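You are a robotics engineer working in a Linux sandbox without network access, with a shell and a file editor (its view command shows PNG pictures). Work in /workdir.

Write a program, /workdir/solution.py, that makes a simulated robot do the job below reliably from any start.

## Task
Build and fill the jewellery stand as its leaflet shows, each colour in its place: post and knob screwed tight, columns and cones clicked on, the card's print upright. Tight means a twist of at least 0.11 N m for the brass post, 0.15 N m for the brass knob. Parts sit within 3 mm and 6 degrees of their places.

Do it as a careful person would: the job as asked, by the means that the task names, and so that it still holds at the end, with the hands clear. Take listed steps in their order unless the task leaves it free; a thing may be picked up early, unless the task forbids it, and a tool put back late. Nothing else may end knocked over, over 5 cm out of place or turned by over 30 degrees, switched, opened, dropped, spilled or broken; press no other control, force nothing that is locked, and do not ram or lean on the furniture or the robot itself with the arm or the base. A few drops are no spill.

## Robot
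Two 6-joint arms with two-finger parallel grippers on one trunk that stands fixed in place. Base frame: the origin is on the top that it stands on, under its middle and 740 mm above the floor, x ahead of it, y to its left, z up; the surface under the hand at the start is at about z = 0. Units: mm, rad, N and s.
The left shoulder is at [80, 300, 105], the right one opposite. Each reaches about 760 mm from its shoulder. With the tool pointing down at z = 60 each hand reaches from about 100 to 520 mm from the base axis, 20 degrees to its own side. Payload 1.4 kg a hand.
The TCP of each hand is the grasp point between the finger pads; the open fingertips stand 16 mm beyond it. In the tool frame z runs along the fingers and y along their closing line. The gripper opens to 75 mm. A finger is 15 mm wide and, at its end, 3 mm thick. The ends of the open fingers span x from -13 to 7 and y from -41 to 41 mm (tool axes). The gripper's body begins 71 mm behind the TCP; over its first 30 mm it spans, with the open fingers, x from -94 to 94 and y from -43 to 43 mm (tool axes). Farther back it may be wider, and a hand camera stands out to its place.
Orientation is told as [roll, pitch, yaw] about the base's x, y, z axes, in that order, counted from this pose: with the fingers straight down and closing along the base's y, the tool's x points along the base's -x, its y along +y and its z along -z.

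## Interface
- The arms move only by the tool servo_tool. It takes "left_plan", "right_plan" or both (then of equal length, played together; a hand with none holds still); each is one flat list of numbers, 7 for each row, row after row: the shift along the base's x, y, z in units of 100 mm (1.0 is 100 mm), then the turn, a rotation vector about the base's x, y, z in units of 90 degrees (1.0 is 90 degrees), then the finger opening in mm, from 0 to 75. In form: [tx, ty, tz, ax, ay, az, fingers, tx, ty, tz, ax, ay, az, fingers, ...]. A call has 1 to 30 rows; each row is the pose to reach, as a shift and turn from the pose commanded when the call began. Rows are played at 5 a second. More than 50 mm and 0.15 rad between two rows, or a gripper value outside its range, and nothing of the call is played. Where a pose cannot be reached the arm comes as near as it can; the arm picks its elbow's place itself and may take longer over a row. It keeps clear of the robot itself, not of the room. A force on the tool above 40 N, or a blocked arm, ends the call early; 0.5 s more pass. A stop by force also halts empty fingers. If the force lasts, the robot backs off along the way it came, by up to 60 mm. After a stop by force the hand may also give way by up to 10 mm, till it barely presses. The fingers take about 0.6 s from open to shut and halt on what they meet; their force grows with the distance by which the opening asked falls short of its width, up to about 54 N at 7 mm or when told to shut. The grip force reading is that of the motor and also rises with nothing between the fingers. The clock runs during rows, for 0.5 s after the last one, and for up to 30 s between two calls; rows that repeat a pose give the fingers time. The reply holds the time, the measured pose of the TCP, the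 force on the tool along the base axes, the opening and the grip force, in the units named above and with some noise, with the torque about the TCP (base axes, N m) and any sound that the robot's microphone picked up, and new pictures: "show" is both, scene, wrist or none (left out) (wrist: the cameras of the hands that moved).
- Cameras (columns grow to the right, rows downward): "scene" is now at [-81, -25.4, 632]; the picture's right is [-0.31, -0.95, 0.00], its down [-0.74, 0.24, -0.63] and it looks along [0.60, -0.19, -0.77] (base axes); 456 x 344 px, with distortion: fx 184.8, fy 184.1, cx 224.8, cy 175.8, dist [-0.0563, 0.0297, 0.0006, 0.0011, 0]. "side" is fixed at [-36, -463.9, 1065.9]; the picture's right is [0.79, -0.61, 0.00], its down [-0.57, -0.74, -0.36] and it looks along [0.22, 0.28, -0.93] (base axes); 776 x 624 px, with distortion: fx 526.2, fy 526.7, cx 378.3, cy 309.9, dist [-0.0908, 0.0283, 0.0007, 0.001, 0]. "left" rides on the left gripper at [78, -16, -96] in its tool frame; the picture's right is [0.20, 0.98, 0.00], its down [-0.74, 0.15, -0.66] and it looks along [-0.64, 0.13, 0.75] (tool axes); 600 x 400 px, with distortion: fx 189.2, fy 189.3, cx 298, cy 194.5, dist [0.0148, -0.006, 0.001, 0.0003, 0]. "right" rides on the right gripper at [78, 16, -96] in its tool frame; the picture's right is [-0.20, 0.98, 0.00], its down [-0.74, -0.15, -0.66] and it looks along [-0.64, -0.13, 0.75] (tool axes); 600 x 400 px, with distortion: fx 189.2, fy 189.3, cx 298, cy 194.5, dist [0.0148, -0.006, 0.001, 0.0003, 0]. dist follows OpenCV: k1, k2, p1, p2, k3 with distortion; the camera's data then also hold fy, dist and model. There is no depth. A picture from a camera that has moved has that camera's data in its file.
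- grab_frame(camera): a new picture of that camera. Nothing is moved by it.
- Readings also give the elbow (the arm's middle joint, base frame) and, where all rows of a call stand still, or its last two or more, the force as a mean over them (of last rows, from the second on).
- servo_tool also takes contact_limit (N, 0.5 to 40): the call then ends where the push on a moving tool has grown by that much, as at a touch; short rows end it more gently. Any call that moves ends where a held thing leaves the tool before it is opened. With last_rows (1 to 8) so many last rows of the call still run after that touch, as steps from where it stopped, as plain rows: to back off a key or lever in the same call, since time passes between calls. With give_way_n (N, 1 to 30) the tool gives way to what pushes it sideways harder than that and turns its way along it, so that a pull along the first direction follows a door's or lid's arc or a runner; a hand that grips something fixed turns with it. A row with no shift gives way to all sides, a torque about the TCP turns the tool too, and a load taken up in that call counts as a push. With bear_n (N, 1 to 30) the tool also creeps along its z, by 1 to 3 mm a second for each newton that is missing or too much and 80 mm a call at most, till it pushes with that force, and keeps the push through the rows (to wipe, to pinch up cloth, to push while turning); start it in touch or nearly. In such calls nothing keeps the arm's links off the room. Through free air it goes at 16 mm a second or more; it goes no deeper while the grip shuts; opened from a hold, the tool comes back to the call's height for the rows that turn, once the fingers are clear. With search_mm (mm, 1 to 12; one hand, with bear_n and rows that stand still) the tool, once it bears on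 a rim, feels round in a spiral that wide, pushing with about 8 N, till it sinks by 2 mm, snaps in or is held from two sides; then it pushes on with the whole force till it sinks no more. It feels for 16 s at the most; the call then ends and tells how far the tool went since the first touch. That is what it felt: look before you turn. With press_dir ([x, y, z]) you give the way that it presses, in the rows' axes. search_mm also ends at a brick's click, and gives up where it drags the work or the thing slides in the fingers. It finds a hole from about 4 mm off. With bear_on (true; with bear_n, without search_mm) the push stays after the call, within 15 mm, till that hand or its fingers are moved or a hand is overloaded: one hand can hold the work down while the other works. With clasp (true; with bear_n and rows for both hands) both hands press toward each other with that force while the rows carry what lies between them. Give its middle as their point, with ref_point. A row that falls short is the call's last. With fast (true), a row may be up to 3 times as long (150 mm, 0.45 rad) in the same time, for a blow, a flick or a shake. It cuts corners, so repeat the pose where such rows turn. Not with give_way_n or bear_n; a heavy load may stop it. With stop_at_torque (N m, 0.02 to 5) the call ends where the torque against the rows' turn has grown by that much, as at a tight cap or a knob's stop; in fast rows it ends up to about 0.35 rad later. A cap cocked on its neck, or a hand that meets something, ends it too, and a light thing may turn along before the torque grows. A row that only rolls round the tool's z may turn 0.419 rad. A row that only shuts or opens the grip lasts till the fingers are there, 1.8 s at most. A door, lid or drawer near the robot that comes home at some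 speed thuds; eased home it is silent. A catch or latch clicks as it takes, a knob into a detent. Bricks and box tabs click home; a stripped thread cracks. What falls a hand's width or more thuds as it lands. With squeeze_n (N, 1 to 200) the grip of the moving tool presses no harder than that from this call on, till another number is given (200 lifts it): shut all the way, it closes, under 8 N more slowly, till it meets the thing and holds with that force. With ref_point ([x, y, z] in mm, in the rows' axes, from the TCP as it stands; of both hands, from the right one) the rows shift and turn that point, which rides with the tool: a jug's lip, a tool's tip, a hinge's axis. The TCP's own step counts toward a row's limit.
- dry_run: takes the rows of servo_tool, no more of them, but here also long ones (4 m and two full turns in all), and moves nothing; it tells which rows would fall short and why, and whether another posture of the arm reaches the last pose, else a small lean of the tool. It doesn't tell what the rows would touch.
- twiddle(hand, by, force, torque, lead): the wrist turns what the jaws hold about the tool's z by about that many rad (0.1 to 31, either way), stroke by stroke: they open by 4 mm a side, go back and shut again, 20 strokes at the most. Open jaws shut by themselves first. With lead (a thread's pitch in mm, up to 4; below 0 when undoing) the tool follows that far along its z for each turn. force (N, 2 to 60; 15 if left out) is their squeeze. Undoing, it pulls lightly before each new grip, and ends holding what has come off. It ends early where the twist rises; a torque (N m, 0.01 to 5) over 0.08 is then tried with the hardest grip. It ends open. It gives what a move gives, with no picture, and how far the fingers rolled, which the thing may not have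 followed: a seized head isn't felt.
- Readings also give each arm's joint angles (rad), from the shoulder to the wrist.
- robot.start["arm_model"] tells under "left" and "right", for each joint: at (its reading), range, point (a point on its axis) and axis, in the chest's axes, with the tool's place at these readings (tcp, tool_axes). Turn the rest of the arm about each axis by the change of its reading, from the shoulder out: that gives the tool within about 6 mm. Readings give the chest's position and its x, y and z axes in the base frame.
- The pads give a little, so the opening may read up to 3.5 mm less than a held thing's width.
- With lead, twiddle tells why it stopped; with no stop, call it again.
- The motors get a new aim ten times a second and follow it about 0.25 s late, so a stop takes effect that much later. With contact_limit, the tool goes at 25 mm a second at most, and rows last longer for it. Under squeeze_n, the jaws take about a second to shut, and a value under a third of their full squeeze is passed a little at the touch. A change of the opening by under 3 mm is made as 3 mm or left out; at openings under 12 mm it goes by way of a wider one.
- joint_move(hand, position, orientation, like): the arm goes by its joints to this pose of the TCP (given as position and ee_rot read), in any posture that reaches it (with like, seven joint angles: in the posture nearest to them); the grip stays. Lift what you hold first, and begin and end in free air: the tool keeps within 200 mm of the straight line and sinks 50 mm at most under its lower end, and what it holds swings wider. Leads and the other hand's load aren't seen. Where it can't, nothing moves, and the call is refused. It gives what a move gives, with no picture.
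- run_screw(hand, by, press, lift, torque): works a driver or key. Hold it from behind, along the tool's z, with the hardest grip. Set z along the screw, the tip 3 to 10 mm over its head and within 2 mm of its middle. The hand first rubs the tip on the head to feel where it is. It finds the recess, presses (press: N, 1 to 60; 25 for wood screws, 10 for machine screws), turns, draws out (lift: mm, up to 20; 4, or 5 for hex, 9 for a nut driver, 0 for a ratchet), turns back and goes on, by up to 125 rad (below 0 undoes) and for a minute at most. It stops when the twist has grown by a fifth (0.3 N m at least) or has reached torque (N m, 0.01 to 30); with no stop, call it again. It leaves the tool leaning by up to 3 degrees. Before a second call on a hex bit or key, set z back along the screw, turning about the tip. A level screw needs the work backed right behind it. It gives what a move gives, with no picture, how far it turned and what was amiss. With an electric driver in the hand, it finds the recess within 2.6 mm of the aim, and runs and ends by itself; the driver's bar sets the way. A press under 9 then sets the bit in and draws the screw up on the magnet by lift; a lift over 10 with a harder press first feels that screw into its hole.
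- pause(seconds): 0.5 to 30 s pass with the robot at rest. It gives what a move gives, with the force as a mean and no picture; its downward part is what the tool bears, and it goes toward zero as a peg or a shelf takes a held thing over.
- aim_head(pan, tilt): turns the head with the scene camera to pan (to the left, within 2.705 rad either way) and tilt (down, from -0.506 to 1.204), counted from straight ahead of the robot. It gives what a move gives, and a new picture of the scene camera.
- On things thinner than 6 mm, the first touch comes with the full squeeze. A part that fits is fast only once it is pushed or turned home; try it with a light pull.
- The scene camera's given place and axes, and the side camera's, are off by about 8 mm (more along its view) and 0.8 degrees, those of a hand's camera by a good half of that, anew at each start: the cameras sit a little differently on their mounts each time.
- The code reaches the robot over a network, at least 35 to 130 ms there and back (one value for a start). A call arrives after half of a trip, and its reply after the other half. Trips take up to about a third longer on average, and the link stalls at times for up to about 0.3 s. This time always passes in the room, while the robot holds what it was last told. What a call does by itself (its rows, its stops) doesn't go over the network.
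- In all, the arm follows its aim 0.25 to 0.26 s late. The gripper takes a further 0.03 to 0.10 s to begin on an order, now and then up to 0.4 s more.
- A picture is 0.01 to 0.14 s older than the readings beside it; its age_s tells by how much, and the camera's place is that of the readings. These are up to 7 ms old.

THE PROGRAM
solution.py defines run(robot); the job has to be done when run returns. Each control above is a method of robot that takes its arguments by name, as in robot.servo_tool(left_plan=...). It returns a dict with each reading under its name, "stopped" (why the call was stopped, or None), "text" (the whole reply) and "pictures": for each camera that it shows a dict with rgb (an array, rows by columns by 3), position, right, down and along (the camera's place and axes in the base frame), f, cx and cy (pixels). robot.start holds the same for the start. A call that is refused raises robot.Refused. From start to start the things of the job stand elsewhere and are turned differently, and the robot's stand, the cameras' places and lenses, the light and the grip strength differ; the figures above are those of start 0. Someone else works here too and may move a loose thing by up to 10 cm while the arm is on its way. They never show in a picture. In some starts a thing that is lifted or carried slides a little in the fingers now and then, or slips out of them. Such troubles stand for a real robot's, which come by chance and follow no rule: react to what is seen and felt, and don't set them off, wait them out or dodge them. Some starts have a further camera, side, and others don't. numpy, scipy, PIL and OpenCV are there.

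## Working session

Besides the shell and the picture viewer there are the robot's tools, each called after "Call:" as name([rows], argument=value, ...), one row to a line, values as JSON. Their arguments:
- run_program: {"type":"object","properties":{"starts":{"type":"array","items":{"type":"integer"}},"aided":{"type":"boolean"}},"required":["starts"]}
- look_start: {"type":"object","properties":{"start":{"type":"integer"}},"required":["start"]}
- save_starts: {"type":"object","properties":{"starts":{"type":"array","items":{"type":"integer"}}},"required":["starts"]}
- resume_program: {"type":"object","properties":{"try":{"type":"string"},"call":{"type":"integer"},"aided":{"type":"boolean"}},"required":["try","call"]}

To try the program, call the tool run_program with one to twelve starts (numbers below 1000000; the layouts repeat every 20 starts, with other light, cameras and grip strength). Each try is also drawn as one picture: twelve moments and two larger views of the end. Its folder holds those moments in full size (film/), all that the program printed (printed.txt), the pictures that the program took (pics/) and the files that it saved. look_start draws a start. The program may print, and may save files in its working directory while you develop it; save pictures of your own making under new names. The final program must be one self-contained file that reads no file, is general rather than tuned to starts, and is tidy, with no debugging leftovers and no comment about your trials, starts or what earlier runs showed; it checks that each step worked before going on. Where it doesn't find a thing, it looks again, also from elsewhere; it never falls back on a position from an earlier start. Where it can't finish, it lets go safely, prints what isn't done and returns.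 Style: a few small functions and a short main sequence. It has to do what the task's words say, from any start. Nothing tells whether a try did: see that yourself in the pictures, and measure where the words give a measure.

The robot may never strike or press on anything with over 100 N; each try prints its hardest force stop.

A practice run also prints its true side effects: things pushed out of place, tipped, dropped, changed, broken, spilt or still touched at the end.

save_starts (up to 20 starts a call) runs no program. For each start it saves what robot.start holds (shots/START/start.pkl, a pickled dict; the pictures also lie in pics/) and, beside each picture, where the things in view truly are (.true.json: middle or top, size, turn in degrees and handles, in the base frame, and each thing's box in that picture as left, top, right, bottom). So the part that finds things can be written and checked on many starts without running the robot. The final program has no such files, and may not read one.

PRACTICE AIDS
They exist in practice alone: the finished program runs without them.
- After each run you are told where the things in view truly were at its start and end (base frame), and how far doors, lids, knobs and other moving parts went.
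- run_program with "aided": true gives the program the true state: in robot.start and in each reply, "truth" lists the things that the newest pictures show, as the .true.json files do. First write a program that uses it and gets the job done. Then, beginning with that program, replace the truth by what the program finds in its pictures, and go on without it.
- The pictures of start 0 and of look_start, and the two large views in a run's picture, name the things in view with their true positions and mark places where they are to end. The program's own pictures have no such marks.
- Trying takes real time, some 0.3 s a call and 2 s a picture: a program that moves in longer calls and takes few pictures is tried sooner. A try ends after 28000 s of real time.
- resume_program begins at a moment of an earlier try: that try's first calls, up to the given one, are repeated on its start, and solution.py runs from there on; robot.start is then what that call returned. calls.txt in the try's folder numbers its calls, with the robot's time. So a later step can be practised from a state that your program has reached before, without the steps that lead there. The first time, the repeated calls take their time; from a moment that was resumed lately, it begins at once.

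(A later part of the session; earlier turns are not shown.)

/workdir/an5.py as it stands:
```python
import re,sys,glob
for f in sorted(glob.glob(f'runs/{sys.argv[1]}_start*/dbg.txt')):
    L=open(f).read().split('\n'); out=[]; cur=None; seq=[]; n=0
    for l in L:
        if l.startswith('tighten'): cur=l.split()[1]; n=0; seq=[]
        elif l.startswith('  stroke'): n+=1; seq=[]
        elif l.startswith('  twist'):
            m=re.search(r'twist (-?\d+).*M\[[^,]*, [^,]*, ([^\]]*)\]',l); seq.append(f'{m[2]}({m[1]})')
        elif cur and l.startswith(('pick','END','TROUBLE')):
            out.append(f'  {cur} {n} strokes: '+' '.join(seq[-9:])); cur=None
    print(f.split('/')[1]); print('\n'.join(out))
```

Call:
run_program(starts=[141,143,145,146,148,151,152,153,156,159])

```text
start 141: the program ran to its end; ended at 1614 s after 1043 calls; force stops 0; side effects: none; picture: runs/031_start141/film.png
truly, at the start (base frame, mm): marble base middle [306.0, -234.0, 19.0], turned -99.0 degrees; red bangle middle [435.0, 6.0, 8.0], turned 177.0 degrees; yellow bangle middle [249.0, 8.0, 8.0], turned -176.0 degrees; green bangle middle [351.0, 113.0, 8.0], turned -170.0 degrees; blue bangle middle [251.0, 119.0, 8.0], turned 172.0 degrees; white bangle middle [454.0, 155.0, 8.0], turned -179.0 degrees; purple bangle middle [345.0, 7.0, 8.0], turned -179.0 degrees; gold ring middle [270.0, 233.0, 5.0], turned 166.0 degrees; pink ring middle [491.0, 81.0, 5.0], turned -177.0 degrees; teal ring middle [127.0, 72.0, 5.0], turned -167.0 degrees; trinket dish middle [352.0, -512.0, 8.0], turned -158.0 degrees; price card middle [364.0, -662.0, 31.0], turned -85.0 degrees; bangle column middle [447.0, -445.0, 41.0], turned -105.0 degrees; bangle column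 middle [473.0, -536.0, 41.0], turned -85.0 degrees; ring cone middle [166.0, -424.0, 22.0], turned -104.0 degrees; ring cone middle [297.0, -431.0, 22.0], turned -101.0 degrees
truly, at the end (base frame, mm): marble base middle [306.0, -234.0, 19.0], turned -99.0 degrees; red bangle middle [357.0, -140.0, 26.0], turned 118.0 degrees; yellow bangle middle [357.0, -141.0, 42.0], turned -175.0 degrees; green bangle middle [357.0, -140.0, 58.0], turned 115.0 degrees; blue bangle middle [324.0, -338.0, 26.0], turned 22.0 degrees; white bangle middle [324.0, -338.0, 42.0], turned 1.0 degrees; purple bangle middle [323.0, -339.0, 58.0], turned 76.0 degrees; gold ring middle [275.0, -118.0, 35.0], turned 92.0 degrees; pink ring middle [266.0, -172.0, 35.0], turned 142.0 degrees; teal ring middle [258.0, -226.0, 35.0], turned -167.0 degrees; trinket dish middle [345.0, -241.0, 116.0], turned -113.0 degrees; price card middle [236.0, -318.0, 41.0], turned 80.0 degrees; bangle column middle [357.0, -141.0, 59.0], turned -60.0 degrees; bangle column middle [324.0, -338.0, 59.0], turned 19.0 degrees; ring cone middle [275.0, -117.0, 40.0], turned 31.0 degrees; ring cone middle [266.0, -171.0, 40.0], turned 19.0 degrees

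start 143: the program ran to its end; ended at 1608 s after 1011 calls; force stops 0; side effects: none; picture: runs/031_start143/film.png
truly, at the start (base frame, mm): marble base middle [329.0, -227.0, 19.0], turned -88.0 degrees; red bangle middle [444.0, 10.0, 8.0], turned 178.0 degrees; yellow bangle middle [166.0, -68.0, 8.0], turned 145.0 degrees; green bangle middle [356.0, 108.0, 8.0], turned -172.0 degrees; blue bangle middle [130.0, 104.0, 8.0], turned 153.0 degrees; white bangle middle [561.0, 68.0, 8.0], turned -172.0 degrees; purple bangle middle [325.0, 5.0, 8.0], turned 150.0 degrees; gold ring middle [315.0, 181.0, 5.0], turned -161.0 degrees; pink ring middle [353.0, 226.0, 5.0], turned -177.0 degrees; teal ring middle [232.0, 75.0, 5.0], turned 175.0 degrees; trinket dish middle [363.0, -514.0, 8.0], turned -180.0 degrees; price card middle [342.0, -629.0, 31.0], turned -107.0 degrees; bangle column middle [456.0, -467.0, 41.0], turned -92.0 degrees; bangle column middle [534.0, -518.0, 41.0], turned -55.0 degrees; ring cone middle [202.0, -375.0, 22.0], turned -76.0 degrees; ring cone middle [321.0, -412.0, 22.0], turned -93.0 degrees
truly, at the end (base frame, mm): marble base middle [329.0, -228.0, 19.0], turned -88.0 degrees; red bangle middle [360.0, -127.0, 26.0], turned 148.0 degrees; yellow bangle middle [360.0, -127.0, 42.0], turned 145.0 degrees; green bangle middle [360.0, -128.0, 58.0], turned 128.0 degrees; blue bangle middle [367.0, -327.0, 26.0], turned 49.0 degrees; white bangle middle [367.0, -326.0, 42.0], turned 69.0 degrees; purple bangle middle [366.0, -325.0, 58.0], turned 60.0 degrees; gold ring middle [276.0, -120.0, 35.0], turned 136.0 degrees; pink ring middle [279.0, -173.0, 35.0], turned 76.0 degrees; teal ring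 middle [280.0, -228.0, 35.0], turned -155.0 degrees; trinket dish middle [369.0, -227.0, 116.0], turned -105.0 degrees; price card middle [278.0, -324.0, 41.0], turned -88.0 degrees; bangle column middle [361.0, -126.0, 59.0], turned -17.0 degrees; bangle column middle [368.0, -326.0, 59.0], turned 34.0 degrees; ring cone middle [278.0, -174.0, 40.0], turned 75.0 degrees; ring cone middle [276.0, -119.0, 40.0], turned 42.0 degrees

start 145: the program ran to its end; ended at 1582 s after 1020 calls; force stops 0; side effects: none; picture: runs/031_start145/film.png
truly, at the start (base frame, mm): marble base middle [311.0, -228.0, 19.0], turned -74.0 degrees; red bangle middle [464.0, 9.0, 8.0], turned -178.0 degrees; yellow bangle middle [106.0, -114.0, 8.0], turned 160.0 degrees; green bangle middle [347.0, 111.0, 8.0], turned 175.0 degrees; blue bangle middle [221.0, 7.0, 8.0], turned -145.0 degrees; white bangle middle [466.0, 122.0, 8.0], turned 174.0 degrees; purple bangle middle [346.0, 6.0, 8.0], turned -165.0 degrees; gold ring middle [283.0, 198.0, 5.0], turned 154.0 degrees; pink ring middle [244.0, 138.0, 5.0], turned -151.0 degrees; teal ring middle [179.0, 117.0, 5.0], turned 175.0 degrees; trinket dish middle [355.0, -535.0, 8.0], turned 141.0 degrees; price card middle [262.0, -669.0, 31.0], turned -96.0 degrees; bangle column middle [477.0, -446.0, 41.0], turned -114.0 degrees; bangle column middle [513.0, -529.0, 41.0], turned -69.0 degrees; ring cone middle [191.0, -436.0, 22.0], turned -60.0 degrees; ring cone middle [274.0, -440.0, 22.0], turned -87.0 degrees
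truly, at the end (base frame, mm): marble base middle [311.0, -228.0, 19.0], turned -74.0 degrees; red bangle middle [318.0, -121.0, 26.0], turned 137.0 degrees; yellow bangle middle [317.0, -125.0, 42.0], turned 145.0 degrees; green bangle middle [317.0, -122.0, 58.0], turned 130.0 degrees; blue bangle middle [372.0, -314.0, 26.0], turned 141.0 degrees; white bangle middle [372.0, -315.0, 42.0], turned 40.0 degrees; purple bangle middle [370.0, -315.0, 58.0], turned 120.0 degrees; gold ring middle [233.0, -138.0, 35.0], turned 93.0 degrees; pink ring middle [249.0, -190.0, 35.0], turned 134.0 degrees; teal ring middle [265.0, -241.0, 35.0], turned -154.0 degrees; trinket dish middle [349.0, -218.0, 116.0], turned -159.0 degrees; price card middle [283.0, -333.0, 41.0], turned -74.0 degrees; bangle column middle [318.0, -122.0, 59.0], turned -53.0 degrees; bangle column middle [371.0, -315.0, 59.0], turned 51.0 degrees; ring cone middle [248.0, -189.0, 40.0], turned 45.0 degrees; ring cone middle [263.0, -242.0, 40.0], turned 49.0 degrees

start 146: the program ran to its end; ended at 1587 s after 994 calls; force stops 0; side effects: none; picture: runs/031_start146/film.png
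truly, at the start (base frame, mm): marble base middle [297.0, -234.0, 19.0], turned -82.0 degrees; red bangle middle [439.0, -10.0, 8.0], turned 176.0 degrees; yellow bangle middle [117.0, -110.0, 8.0], turned -178.0 degrees; green bangle middle [225.0, -13.0, 8.0], turned -180.0 degrees; blue bangle middle [236.0, 102.0, 8.0], turned 175.0 degrees; white bangle middle [418.0, 102.0, 8.0], turned -148.0 degrees; purple bangle middle [319.0, -13.0, 8.0], turned 174.0 degrees; gold ring middle [322.0, 137.0, 5.0], turned -171.0 degrees; pink ring middle [447.0, 222.0, 5.0], turned 172.0 degrees; teal ring middle [149.0, 172.0, 5.0], turned 165.0 degrees; trinket dish middle [402.0, -510.0, 8.0], turned -173.0 degrees; price card middle [289.0, -632.0, 31.0], turned -98.0 degrees; bangle column middle [453.0, -336.0, 41.0], turned -68.0 degrees; bangle column middle [506.0, -543.0, 41.0], turned -108.0 degrees; ring cone middle [265.0, -482.0, 22.0], turned -110.0 degrees; ring cone middle [318.0, -435.0, 22.0], turned -64.0 degrees
truly, at the end (base frame, mm): marble base middle [298.0, -234.0, 19.0], turned -82.0 degrees; red bangle middle [318.0, -131.0, 26.0], turned -170.0 degrees; yellow bangle middle [320.0, -131.0, 42.0], turned 166.0 degrees; green bangle middle [319.0, -130.0, 58.0], turned -165.0 degrees; blue bangle middle [346.0, -329.0, 26.0], turned 59.0 degrees; white bangle middle [346.0, -328.0, 42.0], turned 93.0 degrees; purple bangle middle [345.0, -329.0, 58.0], turned 99.0 degrees; gold ring middle [235.0, -133.0, 35.0], turned 147.0 degrees; pink ring middle [242.0, -186.0, 35.0], turned 127.0 degrees; teal ring middle [249.0, -241.0, 35.0], turned 132.0 degrees; trinket dish middle [337.0, -230.0, 116.0], turned -142.0 degrees; price card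 middle [256.0, -336.0, 41.0], turned -83.0 degrees; bangle column middle [319.0, -130.0, 59.0], turned -8.0 degrees; bangle column middle [345.0, -329.0, 59.0], turned -3.0 degrees; ring cone middle [248.0, -241.0, 40.0], turned 26.0 degrees; ring cone middle [234.0, -132.0, 40.0], turned 42.0 degrees

start 148: the program ran to its end; ended at 1624 s after 1037 calls; force stops 0; side effects: none; picture: runs/031_start148/film.png
truly, at the start (base frame, mm): marble base middle [301.0, -236.0, 19.0], turned -85.0 degrees; red bangle middle [460.0, -107.0, 8.0], turned -178.0 degrees; yellow bangle middle [175.0, 10.0, 8.0], turned 171.0 degrees; green bangle middle [351.0, 122.0, 8.0], turned -168.0 degrees; blue bangle middle [231.0, 104.0, 8.0], turned 177.0 degrees; white bangle middle [512.0, 29.0, 8.0], turned 174.0 degrees; purple bangle middle [312.0, 6.0, 8.0], turned 173.0 degrees; gold ring middle [432.0, 131.0, 5.0], turned -141.0 degrees; pink ring middle [344.0, 237.0, 5.0], turned -161.0 degrees; teal ring middle [227.0, 220.0, 5.0], turned -167.0 degrees; trinket dish middle [364.0, -531.0, 8.0], turned 173.0 degrees; price card middle [298.0, -638.0, 31.0], turned -105.0 degrees; bangle column middle [451.0, -464.0, 41.0], turned -79.0 degrees; bangle column middle [458.0, -576.0, 41.0], turned -81.0 degrees; ring cone middle [279.0, -486.0, 22.0], turned -118.0 degrees; ring cone middle [226.0, -472.0, 22.0], turned -101.0 degrees
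truly, at the end (base frame, mm): marble base middle [301.0, -236.0, 19.0], turned -85.0 degrees; red bangle middle [328.0, -134.0, 26.0], turned -104.0 degrees; yellow bangle middle [327.0, -133.0, 42.0], turned 156.0 degrees; green bangle middle [328.0, -133.0, 58.0], turned 147.0 degrees; blue bangle middle [343.0, -332.0, 26.0], turned 73.0 degrees; white bangle middle [343.0, -333.0, 42.0], turned 40.0 degrees; purple bangle middle [345.0, -332.0, 58.0], turned 83.0 degrees; gold ring middle [243.0, -129.0, 35.0], turned 160.0 degrees; pink ring middle [247.0, -185.0, 35.0], turned 138.0 degrees; teal ring middle [253.0, -241.0, 35.0], turned 131.0 degrees; trinket dish middle [341.0, -233.0, 116.0], turned -155.0 degrees; price card middle [254.0, -335.0, 41.0], turned -85.0 degrees; bangle column middle [327.0, -133.0, 59.0], turned -4.0 degrees; bangle column middle [344.0, -333.0, 59.0], turned 23.0 degrees; ring cone middle [251.0, -240.0, 40.0], turned 16.0 degrees; ring cone middle [247.0, -185.0, 40.0], turned 5.0 degrees

start 151: the program ran to its end; ended at 1531 s after 976 calls; force stops 0; side effects: none; picture: runs/031_start151/film.png
truly, at the start (base frame, mm): marble base middle [333.0, -231.0, 19.0], turned -92.0 degrees; red bangle middle [450.0, -4.0, 8.0], turned 176.0 degrees; yellow bangle middle [143.0, 7.0, 8.0], turned -173.0 degrees; green bangle middle [346.0, 111.0, 8.0], turned 168.0 degrees; blue bangle middle [206.0, 122.0, 8.0], turned -178.0 degrees; white bangle middle [454.0, 138.0, 8.0], turned 169.0 degrees; purple bangle middle [342.0, -19.0, 8.0], turned 168.0 degrees; gold ring middle [421.0, 209.0, 5.0], turned 161.0 degrees; pink ring middle [349.0, 191.0, 5.0], turned 158.0 degrees; teal ring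 middle [184.0, 225.0, 5.0], turned -150.0 degrees; trinket dish middle [328.0, -524.0, 8.0], turned -163.0 degrees; price card middle [266.0, -663.0, 31.0], turned -104.0 degrees; bangle column middle [446.0, -440.0, 41.0], turned -84.0 degrees; bangle column middle [458.0, -543.0, 41.0], turned -109.0 degrees; ring cone middle [169.0, -301.0, 22.0], turned -76.0 degrees; ring cone middle [322.0, -419.0, 22.0], turned -87.0 degrees
truly, at the end (base frame, mm): marble base middle [334.0, -231.0, 19.0], turned -92.0 degrees; red bangle middle [371.0, -133.0, 26.0], turned -169.0 degrees; yellow bangle middle [372.0, -132.0, 42.0], turned 158.0 degrees; green bangle middle [371.0, -133.0, 58.0], turned 92.0 degrees; blue bangle middle [366.0, -330.0, 26.0], turned 77.0 degrees; white bangle middle [365.0, -331.0, 42.0], turned -11.0 degrees; purple bangle middle [366.0, -330.0, 58.0], turned -147.0 degrees; gold ring middle [287.0, -120.0, 35.0], turned 88.0 degrees; pink ring middle [286.0, -175.0, 35.0], turned 55.0 degrees; teal ring middle [285.0, -228.0, 35.0], turned 152.0 degrees; trinket dish middle [374.0, -233.0, 116.0], turned -104.0 degrees; price card middle [276.0, -324.0, 41.0], turned -92.0 degrees; bangle column middle [372.0, -132.0, 59.0], turned -24.0 degrees; bangle column middle [365.0, -332.0, 59.0], turned -124.0 degrees; ring cone middle [287.0, -120.0, 40.0], turned 28.0 degrees; ring cone middle [285.0, -174.0, 40.0], turned 16.0 degrees

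start 152: the program ran to its end; ended at 1746 s after 1096 calls; force stops 0; side effects: none; picture: runs/031_start152/film.png
truly, at the start (base frame, mm): marble base middle [295.0, -244.0, 19.0], turned -98.0 degrees; red bangle middle [520.0, 0.0, 8.0], turned 163.0 degrees; yellow bangle middle [204.0, -6.0, 8.0], turned -161.0 degrees; green bangle middle [351.0, 109.0, 8.0], turned -169.0 degrees; blue bangle middle [141.0, 106.0, 8.0], turned 146.0 degrees; white bangle middle [460.0, 124.0, 8.0], turned 176.0 degrees; purple bangle middle [367.0, -17.0, 8.0], turned -167.0 degrees; gold ring middle [232.0, 141.0, 5.0], turned 148.0 degrees; pink ring middle [305.0, 182.0, 5.0], turned -168.0 degrees; teal ring middle [252.0, 188.0, 5.0], turned -171.0 degrees; trinket dish middle [385.0, -560.0, 8.0], turned -171.0 degrees; price card middle [209.0, -637.0, 31.0], turned -130.0 degrees; bangle column middle [444.0, -465.0, 41.0], turned -88.0 degrees; bangle column middle [488.0, -550.0, 41.0], turned -87.0 degrees; ring cone middle [223.0, -442.0, 22.0], turned -68.0 degrees; ring cone middle [289.0, -437.0, 22.0], turned -80.0 degrees
truly, at the end (base frame, mm): marble base middle [295.0, -244.0, 19.0], turned -98.0 degrees; red bangle middle [345.0, -151.0, 26.0], turned 132.0 degrees; yellow bangle middle [343.0, -150.0, 42.0], turned -175.0 degrees; green bangle middle [343.0, -150.0, 58.0], turned 116.0 degrees; blue bangle middle [315.0, -347.0, 26.0], turned 26.0 degrees; white bangle middle [315.0, -348.0, 42.0], turned 13.0 degrees; purple bangle middle [315.0, -348.0, 58.0], turned 87.0 degrees; gold ring middle [262.0, -128.0, 35.0], turned 132.0 degrees; pink ring middle [254.0, -181.0, 35.0], turned 146.0 degrees; teal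 ring middle [246.0, -236.0, 35.0], turned 144.0 degrees; trinket dish middle [335.0, -249.0, 116.0], turned 155.0 degrees; price card middle [227.0, -330.0, 41.0], turned -98.0 degrees; bangle column middle [315.0, -348.0, 59.0], turned -117.0 degrees; bangle column middle [344.0, -150.0, 59.0], turned -12.0 degrees; ring cone middle [245.0, -237.0, 40.0], turned 52.0 degrees; ring cone middle [253.0, -182.0, 40.0], turned 24.0 degrees

start 153: the program ran to its end; ended at 1592 s after 1020 calls; force stops 0; side effects: none; picture: runs/031_start153/film.png
truly, at the start (base frame, mm): marble base middle [259.0, -238.0, 19.0], turned -81.0 degrees; red bangle middle [449.0, -44.0, 8.0], turned -172.0 degrees; yellow bangle middle [239.0, -9.0, 8.0], turned -171.0 degrees; green bangle middle [347.0, 117.0, 8.0], turned -171.0 degrees; blue bangle middle [133.0, 70.0, 8.0], turned 174.0 degrees; white bangle middle [483.0, 70.0, 8.0], turned 169.0 degrees; purple bangle middle [355.0, -3.0, 8.0], turned 178.0 degrees; gold ring middle [216.0, 126.0, 5.0], turned 169.0 degrees; pink ring middle [419.0, 155.0, 5.0], turned 154.0 degrees; teal ring middle [296.0, 234.0, 5.0], turned -168.0 degrees; trinket dish middle [288.0, -507.0, 8.0], turned -179.0 degrees; price card middle [321.0, -648.0, 31.0], turned -76.0 degrees; bangle column middle [441.0, -365.0, 41.0], turned -110.0 degrees; bangle column middle [463.0, -468.0, 41.0], turned -93.0 degrees; ring cone middle [179.0, -460.0, 22.0], turned -105.0 degrees; ring cone middle [311.0, -433.0, 22.0], turned -100.0 degrees
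truly, at the end (base frame, mm): marble base middle [259.0, -238.0, 19.0], turned -81.0 degrees; red bangle middle [278.0, -135.0, 26.0], turned -111.0 degrees; yellow bangle middle [277.0, -135.0, 42.0], turned -170.0 degrees; green bangle middle [279.0, -132.0, 58.0], turned 129.0 degrees; blue bangle middle [308.0, -330.0, 26.0], turned 69.0 degrees; white bangle middle [308.0, -330.0, 42.0], turned 34.0 degrees; purple bangle middle [308.0, -330.0, 58.0], turned 103.0 degrees; gold ring middle [195.0, -136.0, 35.0], turned 123.0 degrees; pink ring middle [203.0, -192.0, 35.0], turned 109.0 degrees; teal ring middle [211.0, -245.0, 35.0], turned 132.0 degrees; trinket dish middle [298.0, -232.0, 116.0], turned -119.0 degrees; price card middle [219.0, -341.0, 41.0], turned -82.0 degrees; bangle column middle [309.0, -331.0, 59.0], turned -125.0 degrees; bangle column middle [278.0, -133.0, 59.0], turned -3.0 degrees; ring cone middle [193.0, -136.0, 40.0], turned 29.0 degrees; ring cone middle [201.0, -191.0, 40.0], turned 34.0 degrees

start 156: the program ran to its end; ended at 1635 s after 1205 calls; force stops 0; side effects: none; picture: runs/031_start156/film.png
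truly, at the start (base frame, mm): marble base middle [309.0, -233.0, 19.0], turned -78.0 degrees; red bangle middle [447.0, 0.0, 8.0], turned 152.0 degrees; yellow bangle middle [205.0, -14.0, 8.0], turned 177.0 degrees; green bangle middle [336.0, 127.0, 8.0], turned 180.0 degrees; blue bangle middle [229.0, 107.0, 8.0], turned -159.0 degrees; white bangle middle [565.0, 19.0, 8.0], turned 177.0 degrees; purple bangle middle [345.0, -4.0, 8.0], turned 171.0 degrees; gold ring middle [414.0, 133.0, 5.0], turned 164.0 degrees; pink ring middle [427.0, 192.0, 5.0], turned 178.0 degrees; teal ring middle [233.0, 189.0, 5.0], turned -178.0 degrees; trinket dish middle [288.0, -515.0, 8.0], turned 149.0 degrees; price card middle [326.0, -661.0, 31.0], turned -95.0 degrees; bangle column middle [467.0, -407.0, 41.0], turned -91.0 degrees; bangle column middle [422.0, -536.0, 41.0], turned -112.0 degrees; ring cone middle [145.0, -334.0, 22.0], turned -69.0 degrees; ring cone middle [293.0, -433.0, 22.0], turned -106.0 degrees
truly, at the end (base frame, mm): marble base middle [309.0, -233.0, 19.0], turned -78.0 degrees; red bangle middle [321.0, -130.0, 26.0], turned 125.0 degrees; yellow bangle middle [323.0, -129.0, 42.0], turned 176.0 degrees; green bangle middle [322.0, -129.0, 58.0], turned 134.0 degrees; blue bangle middle [364.0, -323.0, 26.0], turned 111.0 degrees; white bangle middle [363.0, -323.0, 42.0], turned 28.0 degrees; purple bangle middle [363.0, -323.0, 58.0], turned 95.0 degrees; gold ring middle [238.0, -136.0, 35.0], turned 105.0 degrees; pink ring middle [249.0, -189.0, 35.0], turned 76.0 degrees; teal ring middle [260.0, -244.0, 35.0], turned -42.0 degrees; trinket dish middle [347.0, -225.0, 116.0], turned -152.0 degrees; price card middle [275.0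, -337.0, 41.0], turned -78.0 degrees; bangle column middle [323.0, -128.0, 59.0], turned -17.0 degrees; bangle column middle [364.0, -324.0, 59.0], turned -111.0 degrees; ring cone middle [260.0, -244.0, 40.0], turned -99.0 degrees; ring cone middle [249.0, -190.0, 40.0], turned 29.0 degrees

start 159: the program ran to its end; ended at 1650 s after 1063 calls; force stops 0; side effects: none; picture: runs/031_start159/film.png
truly, at the start (base frame, mm): marble base middle [286.0, -233.0, 19.0], turned -108.0 degrees; red bangle middle [449.0, 5.0, 8.0], turned -177.0 degrees; yellow bangle middle [207.0, 8.0, 8.0], turned -162.0 degrees; green bangle middle [355.0, 92.0, 8.0], turned 168.0 degrees; blue bangle middle [200.0, 117.0, 8.0], turned 173.0 degrees; white bangle middle [499.0, 98.0, 8.0], turned 178.0 degrees; purple bangle middle [341.0, -6.0, 8.0], turned -172.0 degrees; gold ring middle [429.0, 158.0, 5.0], turned 170.0 degrees; pink ring middle [369.0, 233.0, 5.0], turned -176.0 degrees; teal ring middle [220.0, 199.0, 5.0], turned 148.0 degrees; trinket dish middle [384.0, -519.0, 8.0], turned 177.0 degrees; price card middle [300.0, -659.0, 31.0], turned -82.0 degrees; bangle column middle [457.0, -410.0, 41.0], turned -95.0 degrees; bangle column middle [484.0, -530.0, 41.0], turned -72.0 degrees; ring cone middle [277.0, -481.0, 22.0], turned -96.0 degrees; ring cone middle [326.0, -435.0, 22.0], turned -95.0 degrees
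truly, at the end (base frame, mm): marble base middle [286.0, -233.0, 19.0], turned -108.0 degrees; red bangle middle [349.0, -149.0, 26.0], turned 62.0 degrees; yellow bangle middle [352.0, -149.0, 42.0], turned 155.0 degrees; green bangle middle [349.0, -149.0, 58.0], turned 93.0 degrees; blue bangle middle [290.0, -339.0, 26.0], turned 39.0 degrees; white bangle middle [288.0, -339.0, 42.0], turned 13.0 degrees; purple bangle middle [289.0, -338.0, 58.0], turned 83.0 degrees; gold ring middle [272.0, -113.0, 35.0], turned 47.0 degrees; pink ring middle [257.0, -164.0, 35.0], turned 79.0 degrees; teal ring middle [240.0, -216.0, 35.0], turned 59.0 degrees; trinket dish middle [324.0, -246.0, 116.0], turned -168.0 degrees; price card middle [205.0, -307.0, 41.0], turned 72.0 degrees; bangle column middle [350.0, -149.0, 59.0], turned -50.0 degrees; bangle column middle [289.0, -339.0, 59.0], turned 17.0 degrees; ring cone middle [239.0, -218.0, 40.0], turned 9.0 degrees; ring cone middle [256.0, -165.0, 40.0], turned -5.0 degrees
```

```bash
cd /workdir && grep "TROUBLE\|FAILED\|CRASH\|DROPPED\|SLID\|END\|STOP" runs/031_start*/dbg.txt | grep -v "torque" | sed 's/runs.031_start//; s/.dbg.txt//' | cut -c1-190; cat runs/031_start*/printed.txt | head; cat an7.py | head -50; python3 an7.py 031; python3 an5.py 031 | tail -25
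```

```text
141:END 0 t1614 cpu 87
143:  STOP t788 F[0.8, 0.4, 2.8] M[-0.03, 0.03, -0.03] w74.6 f0 right hand out of reach, approached as far as the arm can: row 1 (row 1: the arm would meet the robot's body; short by 3.0 mm 
143:TROUBLE Trouble('the blue bangle is not on its place') t876
143:END 0 t1608 cpu 83
145:TROUBLE Trouble('the yellow bangle is not on its place') t961
145:END 0 t1582 cpu 83
146:  held [66] [138] [  3.6  -0.4   0.2  -2.1 -36.5   1.2] SLID [176] [ 15.4  -0.4  23.1   1.7 -94.6  -0.6] w 47.9
146:TROUBLE Trouble('the blue bangle is not where it was') t807
146:END 0 t1587 cpu 91
148:TROUBLE Trouble('the dish is not where it was') t300
148:TROUBLE Trouble('the red bangle is not where it was') t724
148:  STOP t966 F[0.3, 0.9, 2.4] M[-0.05, -0.05, -0.03] w75.0 f0 right hand out of reach, approached as far as the arm can: row 1 (row 1: the arm would meet the robot's body; short by 3.0 mm
148:  STOP t969 F[0.6, -0.8, 1.9] M[-0.05, -0.01, -0.02] w75.0 f0 right hand out of reach, approached as far as the arm can: row 4 (row 4: the arm would meet the robot's body; short by 4.0 m
148:  STOP t971 F[0.5, -0.2, 3.5] M[0.0, 0.08, -0.02] w75.0 f0 right hand out of reach, approached as far as the arm can: row 3 (row 3: the arm would meet the robot's body; short by 5.0 mm a
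148:  STOP t973 F[1.0, 1.0, 5.2] M[-0.03, 0.12, 0.05] w75.0 f0 right hand out of reach, approached as far as the arm can: row 3 (row 3: the arm would meet the robot's body; short by 4.0 mm a
148:  STOP t975 F[0.1, 1.0, 5.8] M[-0.06, 0.14, -0.02] w75.0 f0 right hand out of reach, approached as far as the arm can: row 3 (row 3: the arm would meet the robot's body; short by 5.0 mm 
148:  STOP t977 F[0.8, 0.4, 4.2] M[-0.07, 0.15, 0.04] w75.0 f0 right hand out of reach, approached as far as the arm can: row 3 (row 3: the arm would meet the robot's body; short by 5.0 mm a
148:END 0 t1624 cpu 90
151:  held [15] [83] [-2.9  0.3  0.8  1.9  3.  -1. ] SLID [51] [ -7.   -0.7   3.4   4.9 -20.8   0.6] w 67.2
151:TROUBLE Trouble('the purple bangle is not on its place') t1115
151:END 0 t1531 cpu 86
152:TROUBLE Trouble('the dish is not where it was') t309
152:TROUBLE Trouble('the white bangle is not on its place') t1034
152:TROUBLE Trouble('the card is not on its place') t1688
152:END 0 t1746 cpu 90
153:  STOP t372 F[-1.1, -1.0, -2.7] M[-0.03, -0.02, 0.05] w0.0 f42 stopped in row 5 (right hand): the held thing left the tool; the commanded pose is now the measured one
153:TROUBLE Trouble('stopped in row 5 (right hand): the held thing left the tool; the commanded pose is now the measured one') t373
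153:DROPPED knob [ 189.8 -527.7   57.3]
153:  held [13] [53] [ 1.7 -0.3  0.9  4.4 13.3 -1.1] SLID [50] [ 3.  -0.4  4.5 -0.7 18.7 -0.1] w 24.2
153:END 0 t1592 cpu 95
156:TROUBLE Trouble('the red bangle is not where it was') t695
156:  STOP t776 F[0.7, 0.2, 2.5] M[-0.01, 0.06, 0.0] w74.9 f0 right hand out of reach, approached as far as the arm can: row 1 (row 1: the arm would meet the robot's body; short by 5.0 mm an
156:  STOP t778 F[-0.3, 0.2, 3.4] M[-0.03, 0.07, -0.01] w74.9 f0 right hand out of reach, approached as far as the arm can: row 3 (row 3: the arm would meet the robot's body; short by 5.0 mm
156:  STOP t780 F[0.2, 1.1, 5.7] M[0.04, 0.16, 0.0] w74.9 f0 right hand out of reach, approached as far as the arm can: row 3 (row 3: the arm would meet the robot's body; short by 7.0 mm and
156:  STOP t782 F[0.8, 0.9, 4.6] M[-0.01, 0.15, -0.02] w74.9 f0 right hand out of reach, approached as far as the arm can: row 3 (row 3: the arm would meet the robot's body; short by 5.0 mm 
156:  STOP t784 F[0.5, 1.3, 5.7] M[0.01, 0.19, 0.02] w74.9 f0 right hand out of reach, approached as far as the arm can: row 3 (row 3: the arm would meet the robot's body; short by 5.0 mm an
156:  held [11] [21] [-0.1 -0.   0.  -0.2  0.5  0.3] SLID [50] [ -9.1   0.6  12.8  -6.3 424.2   3.2] w 22.3
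156:  STOP t1517 F[-0.1, 0.6, 2.4] M[0.01, 0.06, 0.05] w22.3 f52 right hand out of reach, approached as far as the arm can: row 1 (row 1: the arm would meet the robot's body; short by 3.0 mm
156:  STOP t1518 F[-0.7, 1.7, 1.9] M[-0.02, 0.02, -0.05] w22.3 f53 right hand out of reach, approached as far as the arm can: row 2 (row 2: the arm would meet the robot's body; short by 5.0 
156:  STOP t1520 F[-0.1, 0.1, 2.3] M[-0.02, 0.01, 0.01] w22.3 f52 right hand out of reach, approached as far as the arm can: row 2 (row 2: the arm would meet the robot's body; short by 5.0 m
156:  STOP t1522 F[-0.4, -0.4, 2.1] M[-0.04, 0.02, -0.02] w22.3 f53 right hand out of reach, approached as far as the arm can: row 2 (row 2: the arm would meet the robot's body; short by 6.0
156:TROUBLE Trouble('the arm fell short') t1523
156:  STOP t1524 F[0.7, -1.3, -3.6] M[0.04, -0.02, 0.04] w22.3 f52 right hand out of reach, approached as far as the arm can: row 1 (row 1: the arm would meet the robot's body; short by 4.0 
156:END 0 t1635 cpu 92
159:  held [67] [101] [  1.6  -0.4   0.7 -16.7 -43.    2.7] SLID [88] [   4.1    0.    -6.6   -1.5 -141.3    0.1] w 67.9
159:END 0 t1650 cpu 90
import re,sys,glob,numpy as np
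np.set_printoptions(precision=2,suppress=True,linewidth=200)
rows=[];names=[]
num=lambda s:[float(x) for x in re.findall(r'-?\d+\.?\d*',s)]
for f in sorted(sum((glob.glob(f'runs/{r}_start*/dbg.txt') for r in sys.argv[1:]),[])):
    L=open(f).read().split('\n')
    for i,l in enumerate(L):
        if l.startswith('put '): name=l.split()[1]
        if l.startswith('  second'):
            a=num(l); sec=np.array(a[:3]); felt,yaw=a[3:5]
            laid=next(num(x)[:3] for x in L[i::-1] if x.startswith('  laid'))
            c=next(num(x)[:3] for x in L[i:] if x.startswith('  centred'))
            ps=[]
            for x in L[i:]:
                if x.startswith(('pick','put')): break
                if x.startswith('  placed'): ps.append(num(x))
            if not ps: continue
            ps=np.array(ps); p=np.average(ps[:,2:4],0,ps[:,0]+1e-3)
            R=np.array([[np.cos(yaw),np.sin(yaw)],[-np.sin(yaw),np.cos(yaw)]])
            by=-np.pi/2; Rb=np.array([[np.cos(by),np.sin(by)],[-np.sin(by),np.cos(by)]])
            cm=R@Rb@np.array(c[:2])
            rows.append((felt,*sec,*(R@p),*cm,c[2],*(R@Rb@laid[:2]))); names.append(name)
A=np.array(rows); names=np.array(names)
felt,sx,sy,sz,px,py,cx,cy,cz,lx,ly=A.T
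H=np.array([names==n for n in 'red blue yellow white green purple'.split()],float).T
def reg(tag,y,*xs):
    X=np.c_[(H,)+xs]; c=np.linalg.lstsq(X,y,rcond=None)[0]; print(tag,c,'sd %.2f'%(y-X@c).std())
print(len(A),'raw',px.std(),py.std(), 'r>2',(np.hypot(px,py)>2).mean(),'r>2.5',(np.hypot(px,py)>2.5).mean())
reg('fwd',px)
reg('fwd cx',px,cx)
reg('fwd cx felt2',px,cx,felt-sz)
reg('fwd cx felt sz',px,cx,felt,sz)
reg('fwd cx sx',px,cx,sx)
reg('fwd cx sx felt',px,cx,sx,felt)
reg('fwd cx sx felt sz',px,cx,sx,felt,sz)
reg('fwd all',px,cx,sx,felt,sz,cz,lx,cy,sy)
reg('lat',py)
reg('lat cy',py,cy)
reg('lat all',py,cy,sy,sx,felt,sz,cx,ly)
for n in 'red blue yellow white green purple'.split():
    m=names==n; r=(px-cx-0.5*sx)[m]; l=(py-cy-0.5*sy)[m]; print(n,'fwd %.2f sd %.2f lat %.2f sd %.2f'%(r.mean(),r.std(),l.mean(),l.std()))
62 raw 0.8801859118272762 0.7623597796346931 r>2 0.04838709677419355 r>2.5 0.016129032258064516
fwd [ 0.04  0.35 -0.37 -0.34  0.3   0.19] sd 0.83
fwd cx [ 0.02  0.41 -0.3  -0.24  0.27  0.12  0.99] sd 0.76
fwd cx felt2 [-0.04  0.31 -0.37 -0.29  0.24  0.1   0.97  0.03] sd 0.76
fwd cx felt sz [-0.02  0.33 -0.39 -0.26  0.21  0.08  0.96  0.   -0.04] sd 0.76
fwd cx sx [ 0.03  0.41 -0.28 -0.24  0.28  0.12  0.99 -0.01] sd 0.76
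fwd cx sx felt [ 0.06  0.44 -0.28 -0.2   0.26  0.11  0.99 -0.01 -0.03] sd 0.76
fwd cx sx felt sz [ 0.1   0.23 -0.07 -0.27  0.31  0.16  0.92 -0.2   0.   -0.15] sd 0.75
fwd all [ 0.03  0.04 -0.17 -0.29  0.51  0.24  0.86 -0.18  0.05 -0.18  0.05 -0.22  0.09  0.11] sd 0.73
lat [ 0.21  0.41 -0.61 -0.04  0.18 -0.01] sd 0.69
lat cy [ 0.2   0.24 -0.55 -0.04  0.03 -0.07  1.05] sd 0.63
lat all [ 0.4   0.25 -0.23 -0.05  0.12  0.07  1.1  -0.25 -0.08  0.07 -0.02 -0.37 -0.15] sd 0.59
red fwd -0.58 sd 1.41 lat -0.02 sd 0.71
blue fwd 0.10 sd 0.72 lat 0.14 sd 0.87
yellow fwd -1.82 sd 0.66 lat -0.65 sd 0.50
white fwd -0.31 sd 0.75 lat -0.11 sd 0.98
green fwd -0.41 sd 0.99 lat 0.14 sd 0.30
purple fwd -0.40 sd 1.00 lat -0.08 sd 0.67
  knob 12 strokes: 0.31(25) 0.31(23) 0.32(17) 0.31(17) 0.35(16) 0.36(13) 0.38(11) 0.41(12) 0.42(12)
031_start145
  post 8 strokes: 0.26(31) 0.44(14)
  knob 12 strokes: 0.34(17) 0.36(17) 0.37(16) 0.38(12) 0.38(14) 0.41(13) 0.41(9) 0.39(14) 0.47(11)
031_start146
  post 8 strokes: 0.29(25) 0.26(26) 0.27(21) 0.48(7)
  knob 12 strokes: 0.28(25) 0.28(25) 0.32(22) 0.33(23) 0.36(21) 0.37(21) 0.37(18) 0.4(19) 0.42(16)
031_start148
  post 8 strokes: 0.25(33) 0.25(33) 0.45(16)
  knob 12 strokes: 0.25(29) 0.35(26) 0.36(24) 0.36(23) 0.4(20) 0.36(19) 0.37(17) 0.41(15) 0.43(12)
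031_start151
  post 8 strokes: 0.27(28) 0.24(32) 0.24(31) 0.39(18) 0.49(10)
  knob 12 strokes: 0.34(30) 0.31(27) 0.31(25) 0.32(23) 0.38(21) 0.37(15) 0.4(14) 0.4(17) 0.42(14)
031_start152
  post 8 strokes: 0.23(33) 0.22(34) 0.3(30) 0.5(9)
  knob 12 strokes: 0.34(30) 0.33(25) 0.34(22) 0.33(22) 0.38(16) 0.4(18) 0.38(16) 0.39(12) 0.47(14)
031_start153
  post 8 strokes: 0.24(37) 0.24(33) 0.25(31) 0.19(31) 0.51(13)
  knob 12 strokes: 0.27(27) 0.33(27) 0.33(23) 0.37(20) 0.34(19) 0.43(17)
031_start156
  post 8 strokes: 0.23(35) 0.25(35) 0.25(31) 0.53(6)
  knob 12 strokes: 0.35(21) 0.34(16) 0.39(17) 0.36(12) 0.41(15) 0.38(13) 0.4(12) 0.39(15) 0.45(13)
031_start159
  post 8 strokes: 0.25(28) 0.28(31) 0.27(28) 0.29(30) 0.48(6)
  knob 12 strokes: 0.29(31) 0.29(27) 0.33(24) 0.34(22) 0.35(20) 0.37(16) 0.4(16) 0.4(15) 0.44(14)
```

```bash
cd /workdir && awk '/^put yellow/{f=1} /^pick white/{f=0} f' runs/031_start145/dbg.txt | grep -v "sink\|settled" | cut -c1-170; echo; awk '/^put card/{f=1} f' runs/031_start152/dbg.txt | grep -v "sink\|settled" | cut -c1-170
```

```text
put yellow bangle t926
  reach 0 lack 1 [ 319.3 -125.7   50.8] yaw 1.05 lean 0.20 top 133
  gauge slab True 238 331 [0.7 0.7 0.6 3.5 0.3 0.9]
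  held [160] [192] [-2.5 -0.2  2.9  2.2 -1.3 -0.4]  [159] [-2.6 -0.3  3.1  2.6 -4.  -0.4] w 68.0
  gauge slab True 237 314 [-0.1  0.2  0.5  2.9  1.5 -0.9]
  held [129] [191] [-2.4 -0.3  2.5 -0.1  4.5  0.1]  [132] [-2.7 -0.4  3.1  0.1 -3.9  0.1] w 68.0
  laid [-0.2  0.8 -1.7] t945 F[0.0, 1.3, 4.3] M[-0.12, 0.06, 0.03] w68.0 f52 
  gauge slab True 235 320 [-0.   0.8  0.3  5.2  1.1 -1.8]
  held [66] [88] [-0.2 -0.3  0.1 -7.  14.9  1.6]  [65] [-0.7 -0.5  2.7 -7.3 59.1  2. ] w 68.0
  second [ 3.1 -0.1 -1.9] felt -0.7 yaw 2.36
    trim [-0.1 -0.5]
  centred [-0.1 -0.5 -0.3] t952 F[-3.5, -1.8, -1.1] M[0.02, -0.04, 0.01] w68.0 f53 
  gauge slab True 250 325 [ 0.4  1.2  0.5  3.3 -0.2  3.7]
  placed yellow bangle [155] [218] [ 2.1  0.1  0.2  2.3 -7.6 -0.1]
  reach 0 lack 0 [ 281.5 -184.1  170.1] yaw 0.79 lean 0.43 top 170
  gauge slab True 497 581 [-0.3 -0.2 -0.3  4.3  1.6 -3.2]
  placed yellow bangle [112] [168] [ 2.5 -0.2  0.   7.8 -8.4 -0.1]
  reach 0 lack 0 [ 286.7 -141.3  155.7] yaw 0.09 lean 0.30 top 156
  gauge slab True 663 827 [ 0.8  0.7  0.3  6.3 -4.1 -3.7]
  placed yellow bangle [102] [185] [ 2.1 -0.5  0.1 -4.1 -0.5  0. ]
TROUBLE Trouble('the yellow bangle is not on its place') t961
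  reach 0 lack 0 [ 229.7 -267.6  196.7] yaw 0.27 lean 0.30 top 197
  gauge slab True 662 865 [-0.1 -0.8 -0.2 -0.5  0.1  1. ]
  gauge slab True 656 831 [-0.1 -0.5 -0.2 -0.2  0.1  0.4]
  placed yellow bangle [73] [166] [ 1.6  0.4 -0.2 -1.2 -4.4  0.1]
  reach 0 lack 0 [ 200.5 -518.8  215. ] yaw -1.00 lean 0.50 top 215
  reach 0 lack 0 [397.1 175.3 206.7] yaw -0.40 lean 0.28 top 202

put card t1653
  reach 0 lack 0 [ 222.1 -332.1   60.4] yaw -1.73 lean 0.20 top 191
  gauge slab True 215 281 [ 1.4 -0.4  0.4 -4.9 -1.5 -2.7]
  held [51] [51] [  0.9  -0.6  -0.5  -1.5 -10.2  -6.1]  [50] [  2.4  -0.3  -2.6  -0.8 -43.5  -6.9] w 2.2
  gauge slab True 230 295 [-1.4 -1.5 -0.1 -8.3  3.8  0.5]
  held [54] [54] [ 0.7 -0.6 -0.5  1.5 -4.7 -7.1]  [52] [  1.6  -0.3  -3.    1.3 -11.4  -5.8] w 2.2
  dipped [-3.9 -0.4  6. ] t1666 F[-0.8, 0.2, 2.8] M[-0.01, 0.02, 0.01] w2.2 f58 
  drawn [ 1.9 -0.6  6.1] t1668 F[-1.3, 4.0, -1.2] M[0.03, 0.06, -0.03] w2.2 f58 
  levelled [5.9 0.3 3.8] t1670 F[3.5, -2.0, 0.5] M[0.02, -0.03, 0.05] w2.2 f58 
  slotted [ 5.9 -1.1  2.1] t1673 F[0.0, 0.1, 11.5] M[-0.11, 0.12, 0.06] w2.2 f58 
  gauge slab True 207 280 [-0.3 -2.   0.  -8.   2.5 -0.9]
  reach 0 lack 0 [ 210.3 -352.   116.2] yaw 0.31 lean 0.30 top 135
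  gauge slab True 720 874 [ -3.1  -2.1  -1.8 -11.8   6.8  -1.3]
  rails 1.4887005 0.0010747622 slant 0.13 title 38.5
  reach 0 lack 0 [ 197.8 -332.4  116.2] yaw -0.69 lean 0.30 top 119
  gauge slab True 434 523 [-0.1 -0.7 -0.9 -6.7  3.5  0.4]
  rails 1.5960999 0.009909532 slant 0.13 title 38.5
TROUBLE Trouble('the card is not on its place') t1688
  reach 0 lack 0 [ 206.4 -282.5  198.2] yaw 0.23 lean 0.30 top 201
  gauge slab True 742 969 [ 1.3 -0.1  0.8  1.  -3.   2.2]
  gauge slab True 737 922 [ 1.   0.1  0.7  1.2 -2.6  1.1]
  rails 1.3839778 0.003429163 slant 0.13 title 39.0
  reach 0 lack 0 [ 209.9 -352.   116.2] yaw 0.31 lean 0.30 top 119
  gauge slab True 726 876 [ -1.4  -1.9  -0.6 -11.9   0.2   5.8]
  rails 1.5038574 0.0023381638 slant 0.13 title 38.5
  reach 0 lack 0 [ 197.4 -332.4  116.2] yaw -0.69 lean 0.30 top 119
  gauge slab True 440 537 [ 0.1 -1.3 -0.6 -6.5  1.8 -5. ]
  rails 1.6569701 0.0014675085 slant 0.13 title 38.5
  reach 0 lack 0 [ 190.6 -346.6  168.1] yaw -0.22 lean 0.15 top 170
pick card right [ 220.6 -336.3   22. ] tilt 0.14 cost 2.0 t1699
  reach 0 lack 0 [ 220.8 -334.9   64.8] yaw -1.73 lean 0.20 top 104
  down [-0.9 -0.2  1. ] t1708 F[-0.7, -1.1, 1.9] M[-0.02, 0.04, 0.03] w24.2 f0 
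  shut t1709 F[-0.8, -0.4, 4.2] M[0.0, 0.05, 0.0] w2.2 f58 
  held [24] [28] [-0.7 -0.1 -0.3  3.1 -7.2 -1.5]  [24] [-0.7 -0.1 -0.8  2.6 -3.8 -1.1] w 2.2
put card t1711
  reach 0 lack 0 [ 221.  -335.5   59.4] yaw -1.73 lean 0.06 top 85
  gauge slab True 244 320 [-0.4 -0.7 -0.7 -8.6  3.2  1.2]
  held [26] [44] [ -0.4   0.1  -0.   -4.8 -10.1   2.7]  [26] [  1.6   0.    0.3  -5.  -76.7  -0.8] w 2.2
  gauge slab True 236 313 [-1.1 -1.4 -0.9 -8.7  4.6 -2. ]
  held [39] [51] [ -0.2  -0.   -0.2  -0.6 -12.7  11.9]  [46] [ 2.4  0.2  2.9 10.4 26.2 24.1] w 2.2
  dipped [-6.1 -0.2  5.5] t1722 F[0.3, -1.3, 2.2] M[0.04, 0.04, -0.05] w2.2 f58 
  drawn [-0.6  0.1  5.8] t1724 F[-1.7, 5.6, -2.1] M[0.01, -0.03, -0.01] w2.2 f58 
  levelled [-1.2 -0.   3.7] t1726 F[1.1, -2.1, 3.1] M[0.01, -0.05, 0.06] w2.2 f58 
  slotted [-1.4  0.4 -0.3] t1729 F[-0.6, 0.7, 5.5] M[0.06, 0.05, -0.08] w2.2 f58 
  gauge slab True 229 309 [-0.1 -0.2 -0.3 -7.   4.1  3.1]
  reach 0 lack 0 [ 210.  -351.7  116.2] yaw 0.31 lean 0.30 top 132
  gauge slab True 717 846 [ -1.7  -3.   -1.2 -10.9   3.5   0.2]
  rails 1.5411755 0.0044681276 slant 0.00 title 35.0
  reach 0 lack 0 [ 200.5 -518.8  215. ] yaw -1.00 lean 0.50 top 219
END 0 t1746 cpu 90
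```

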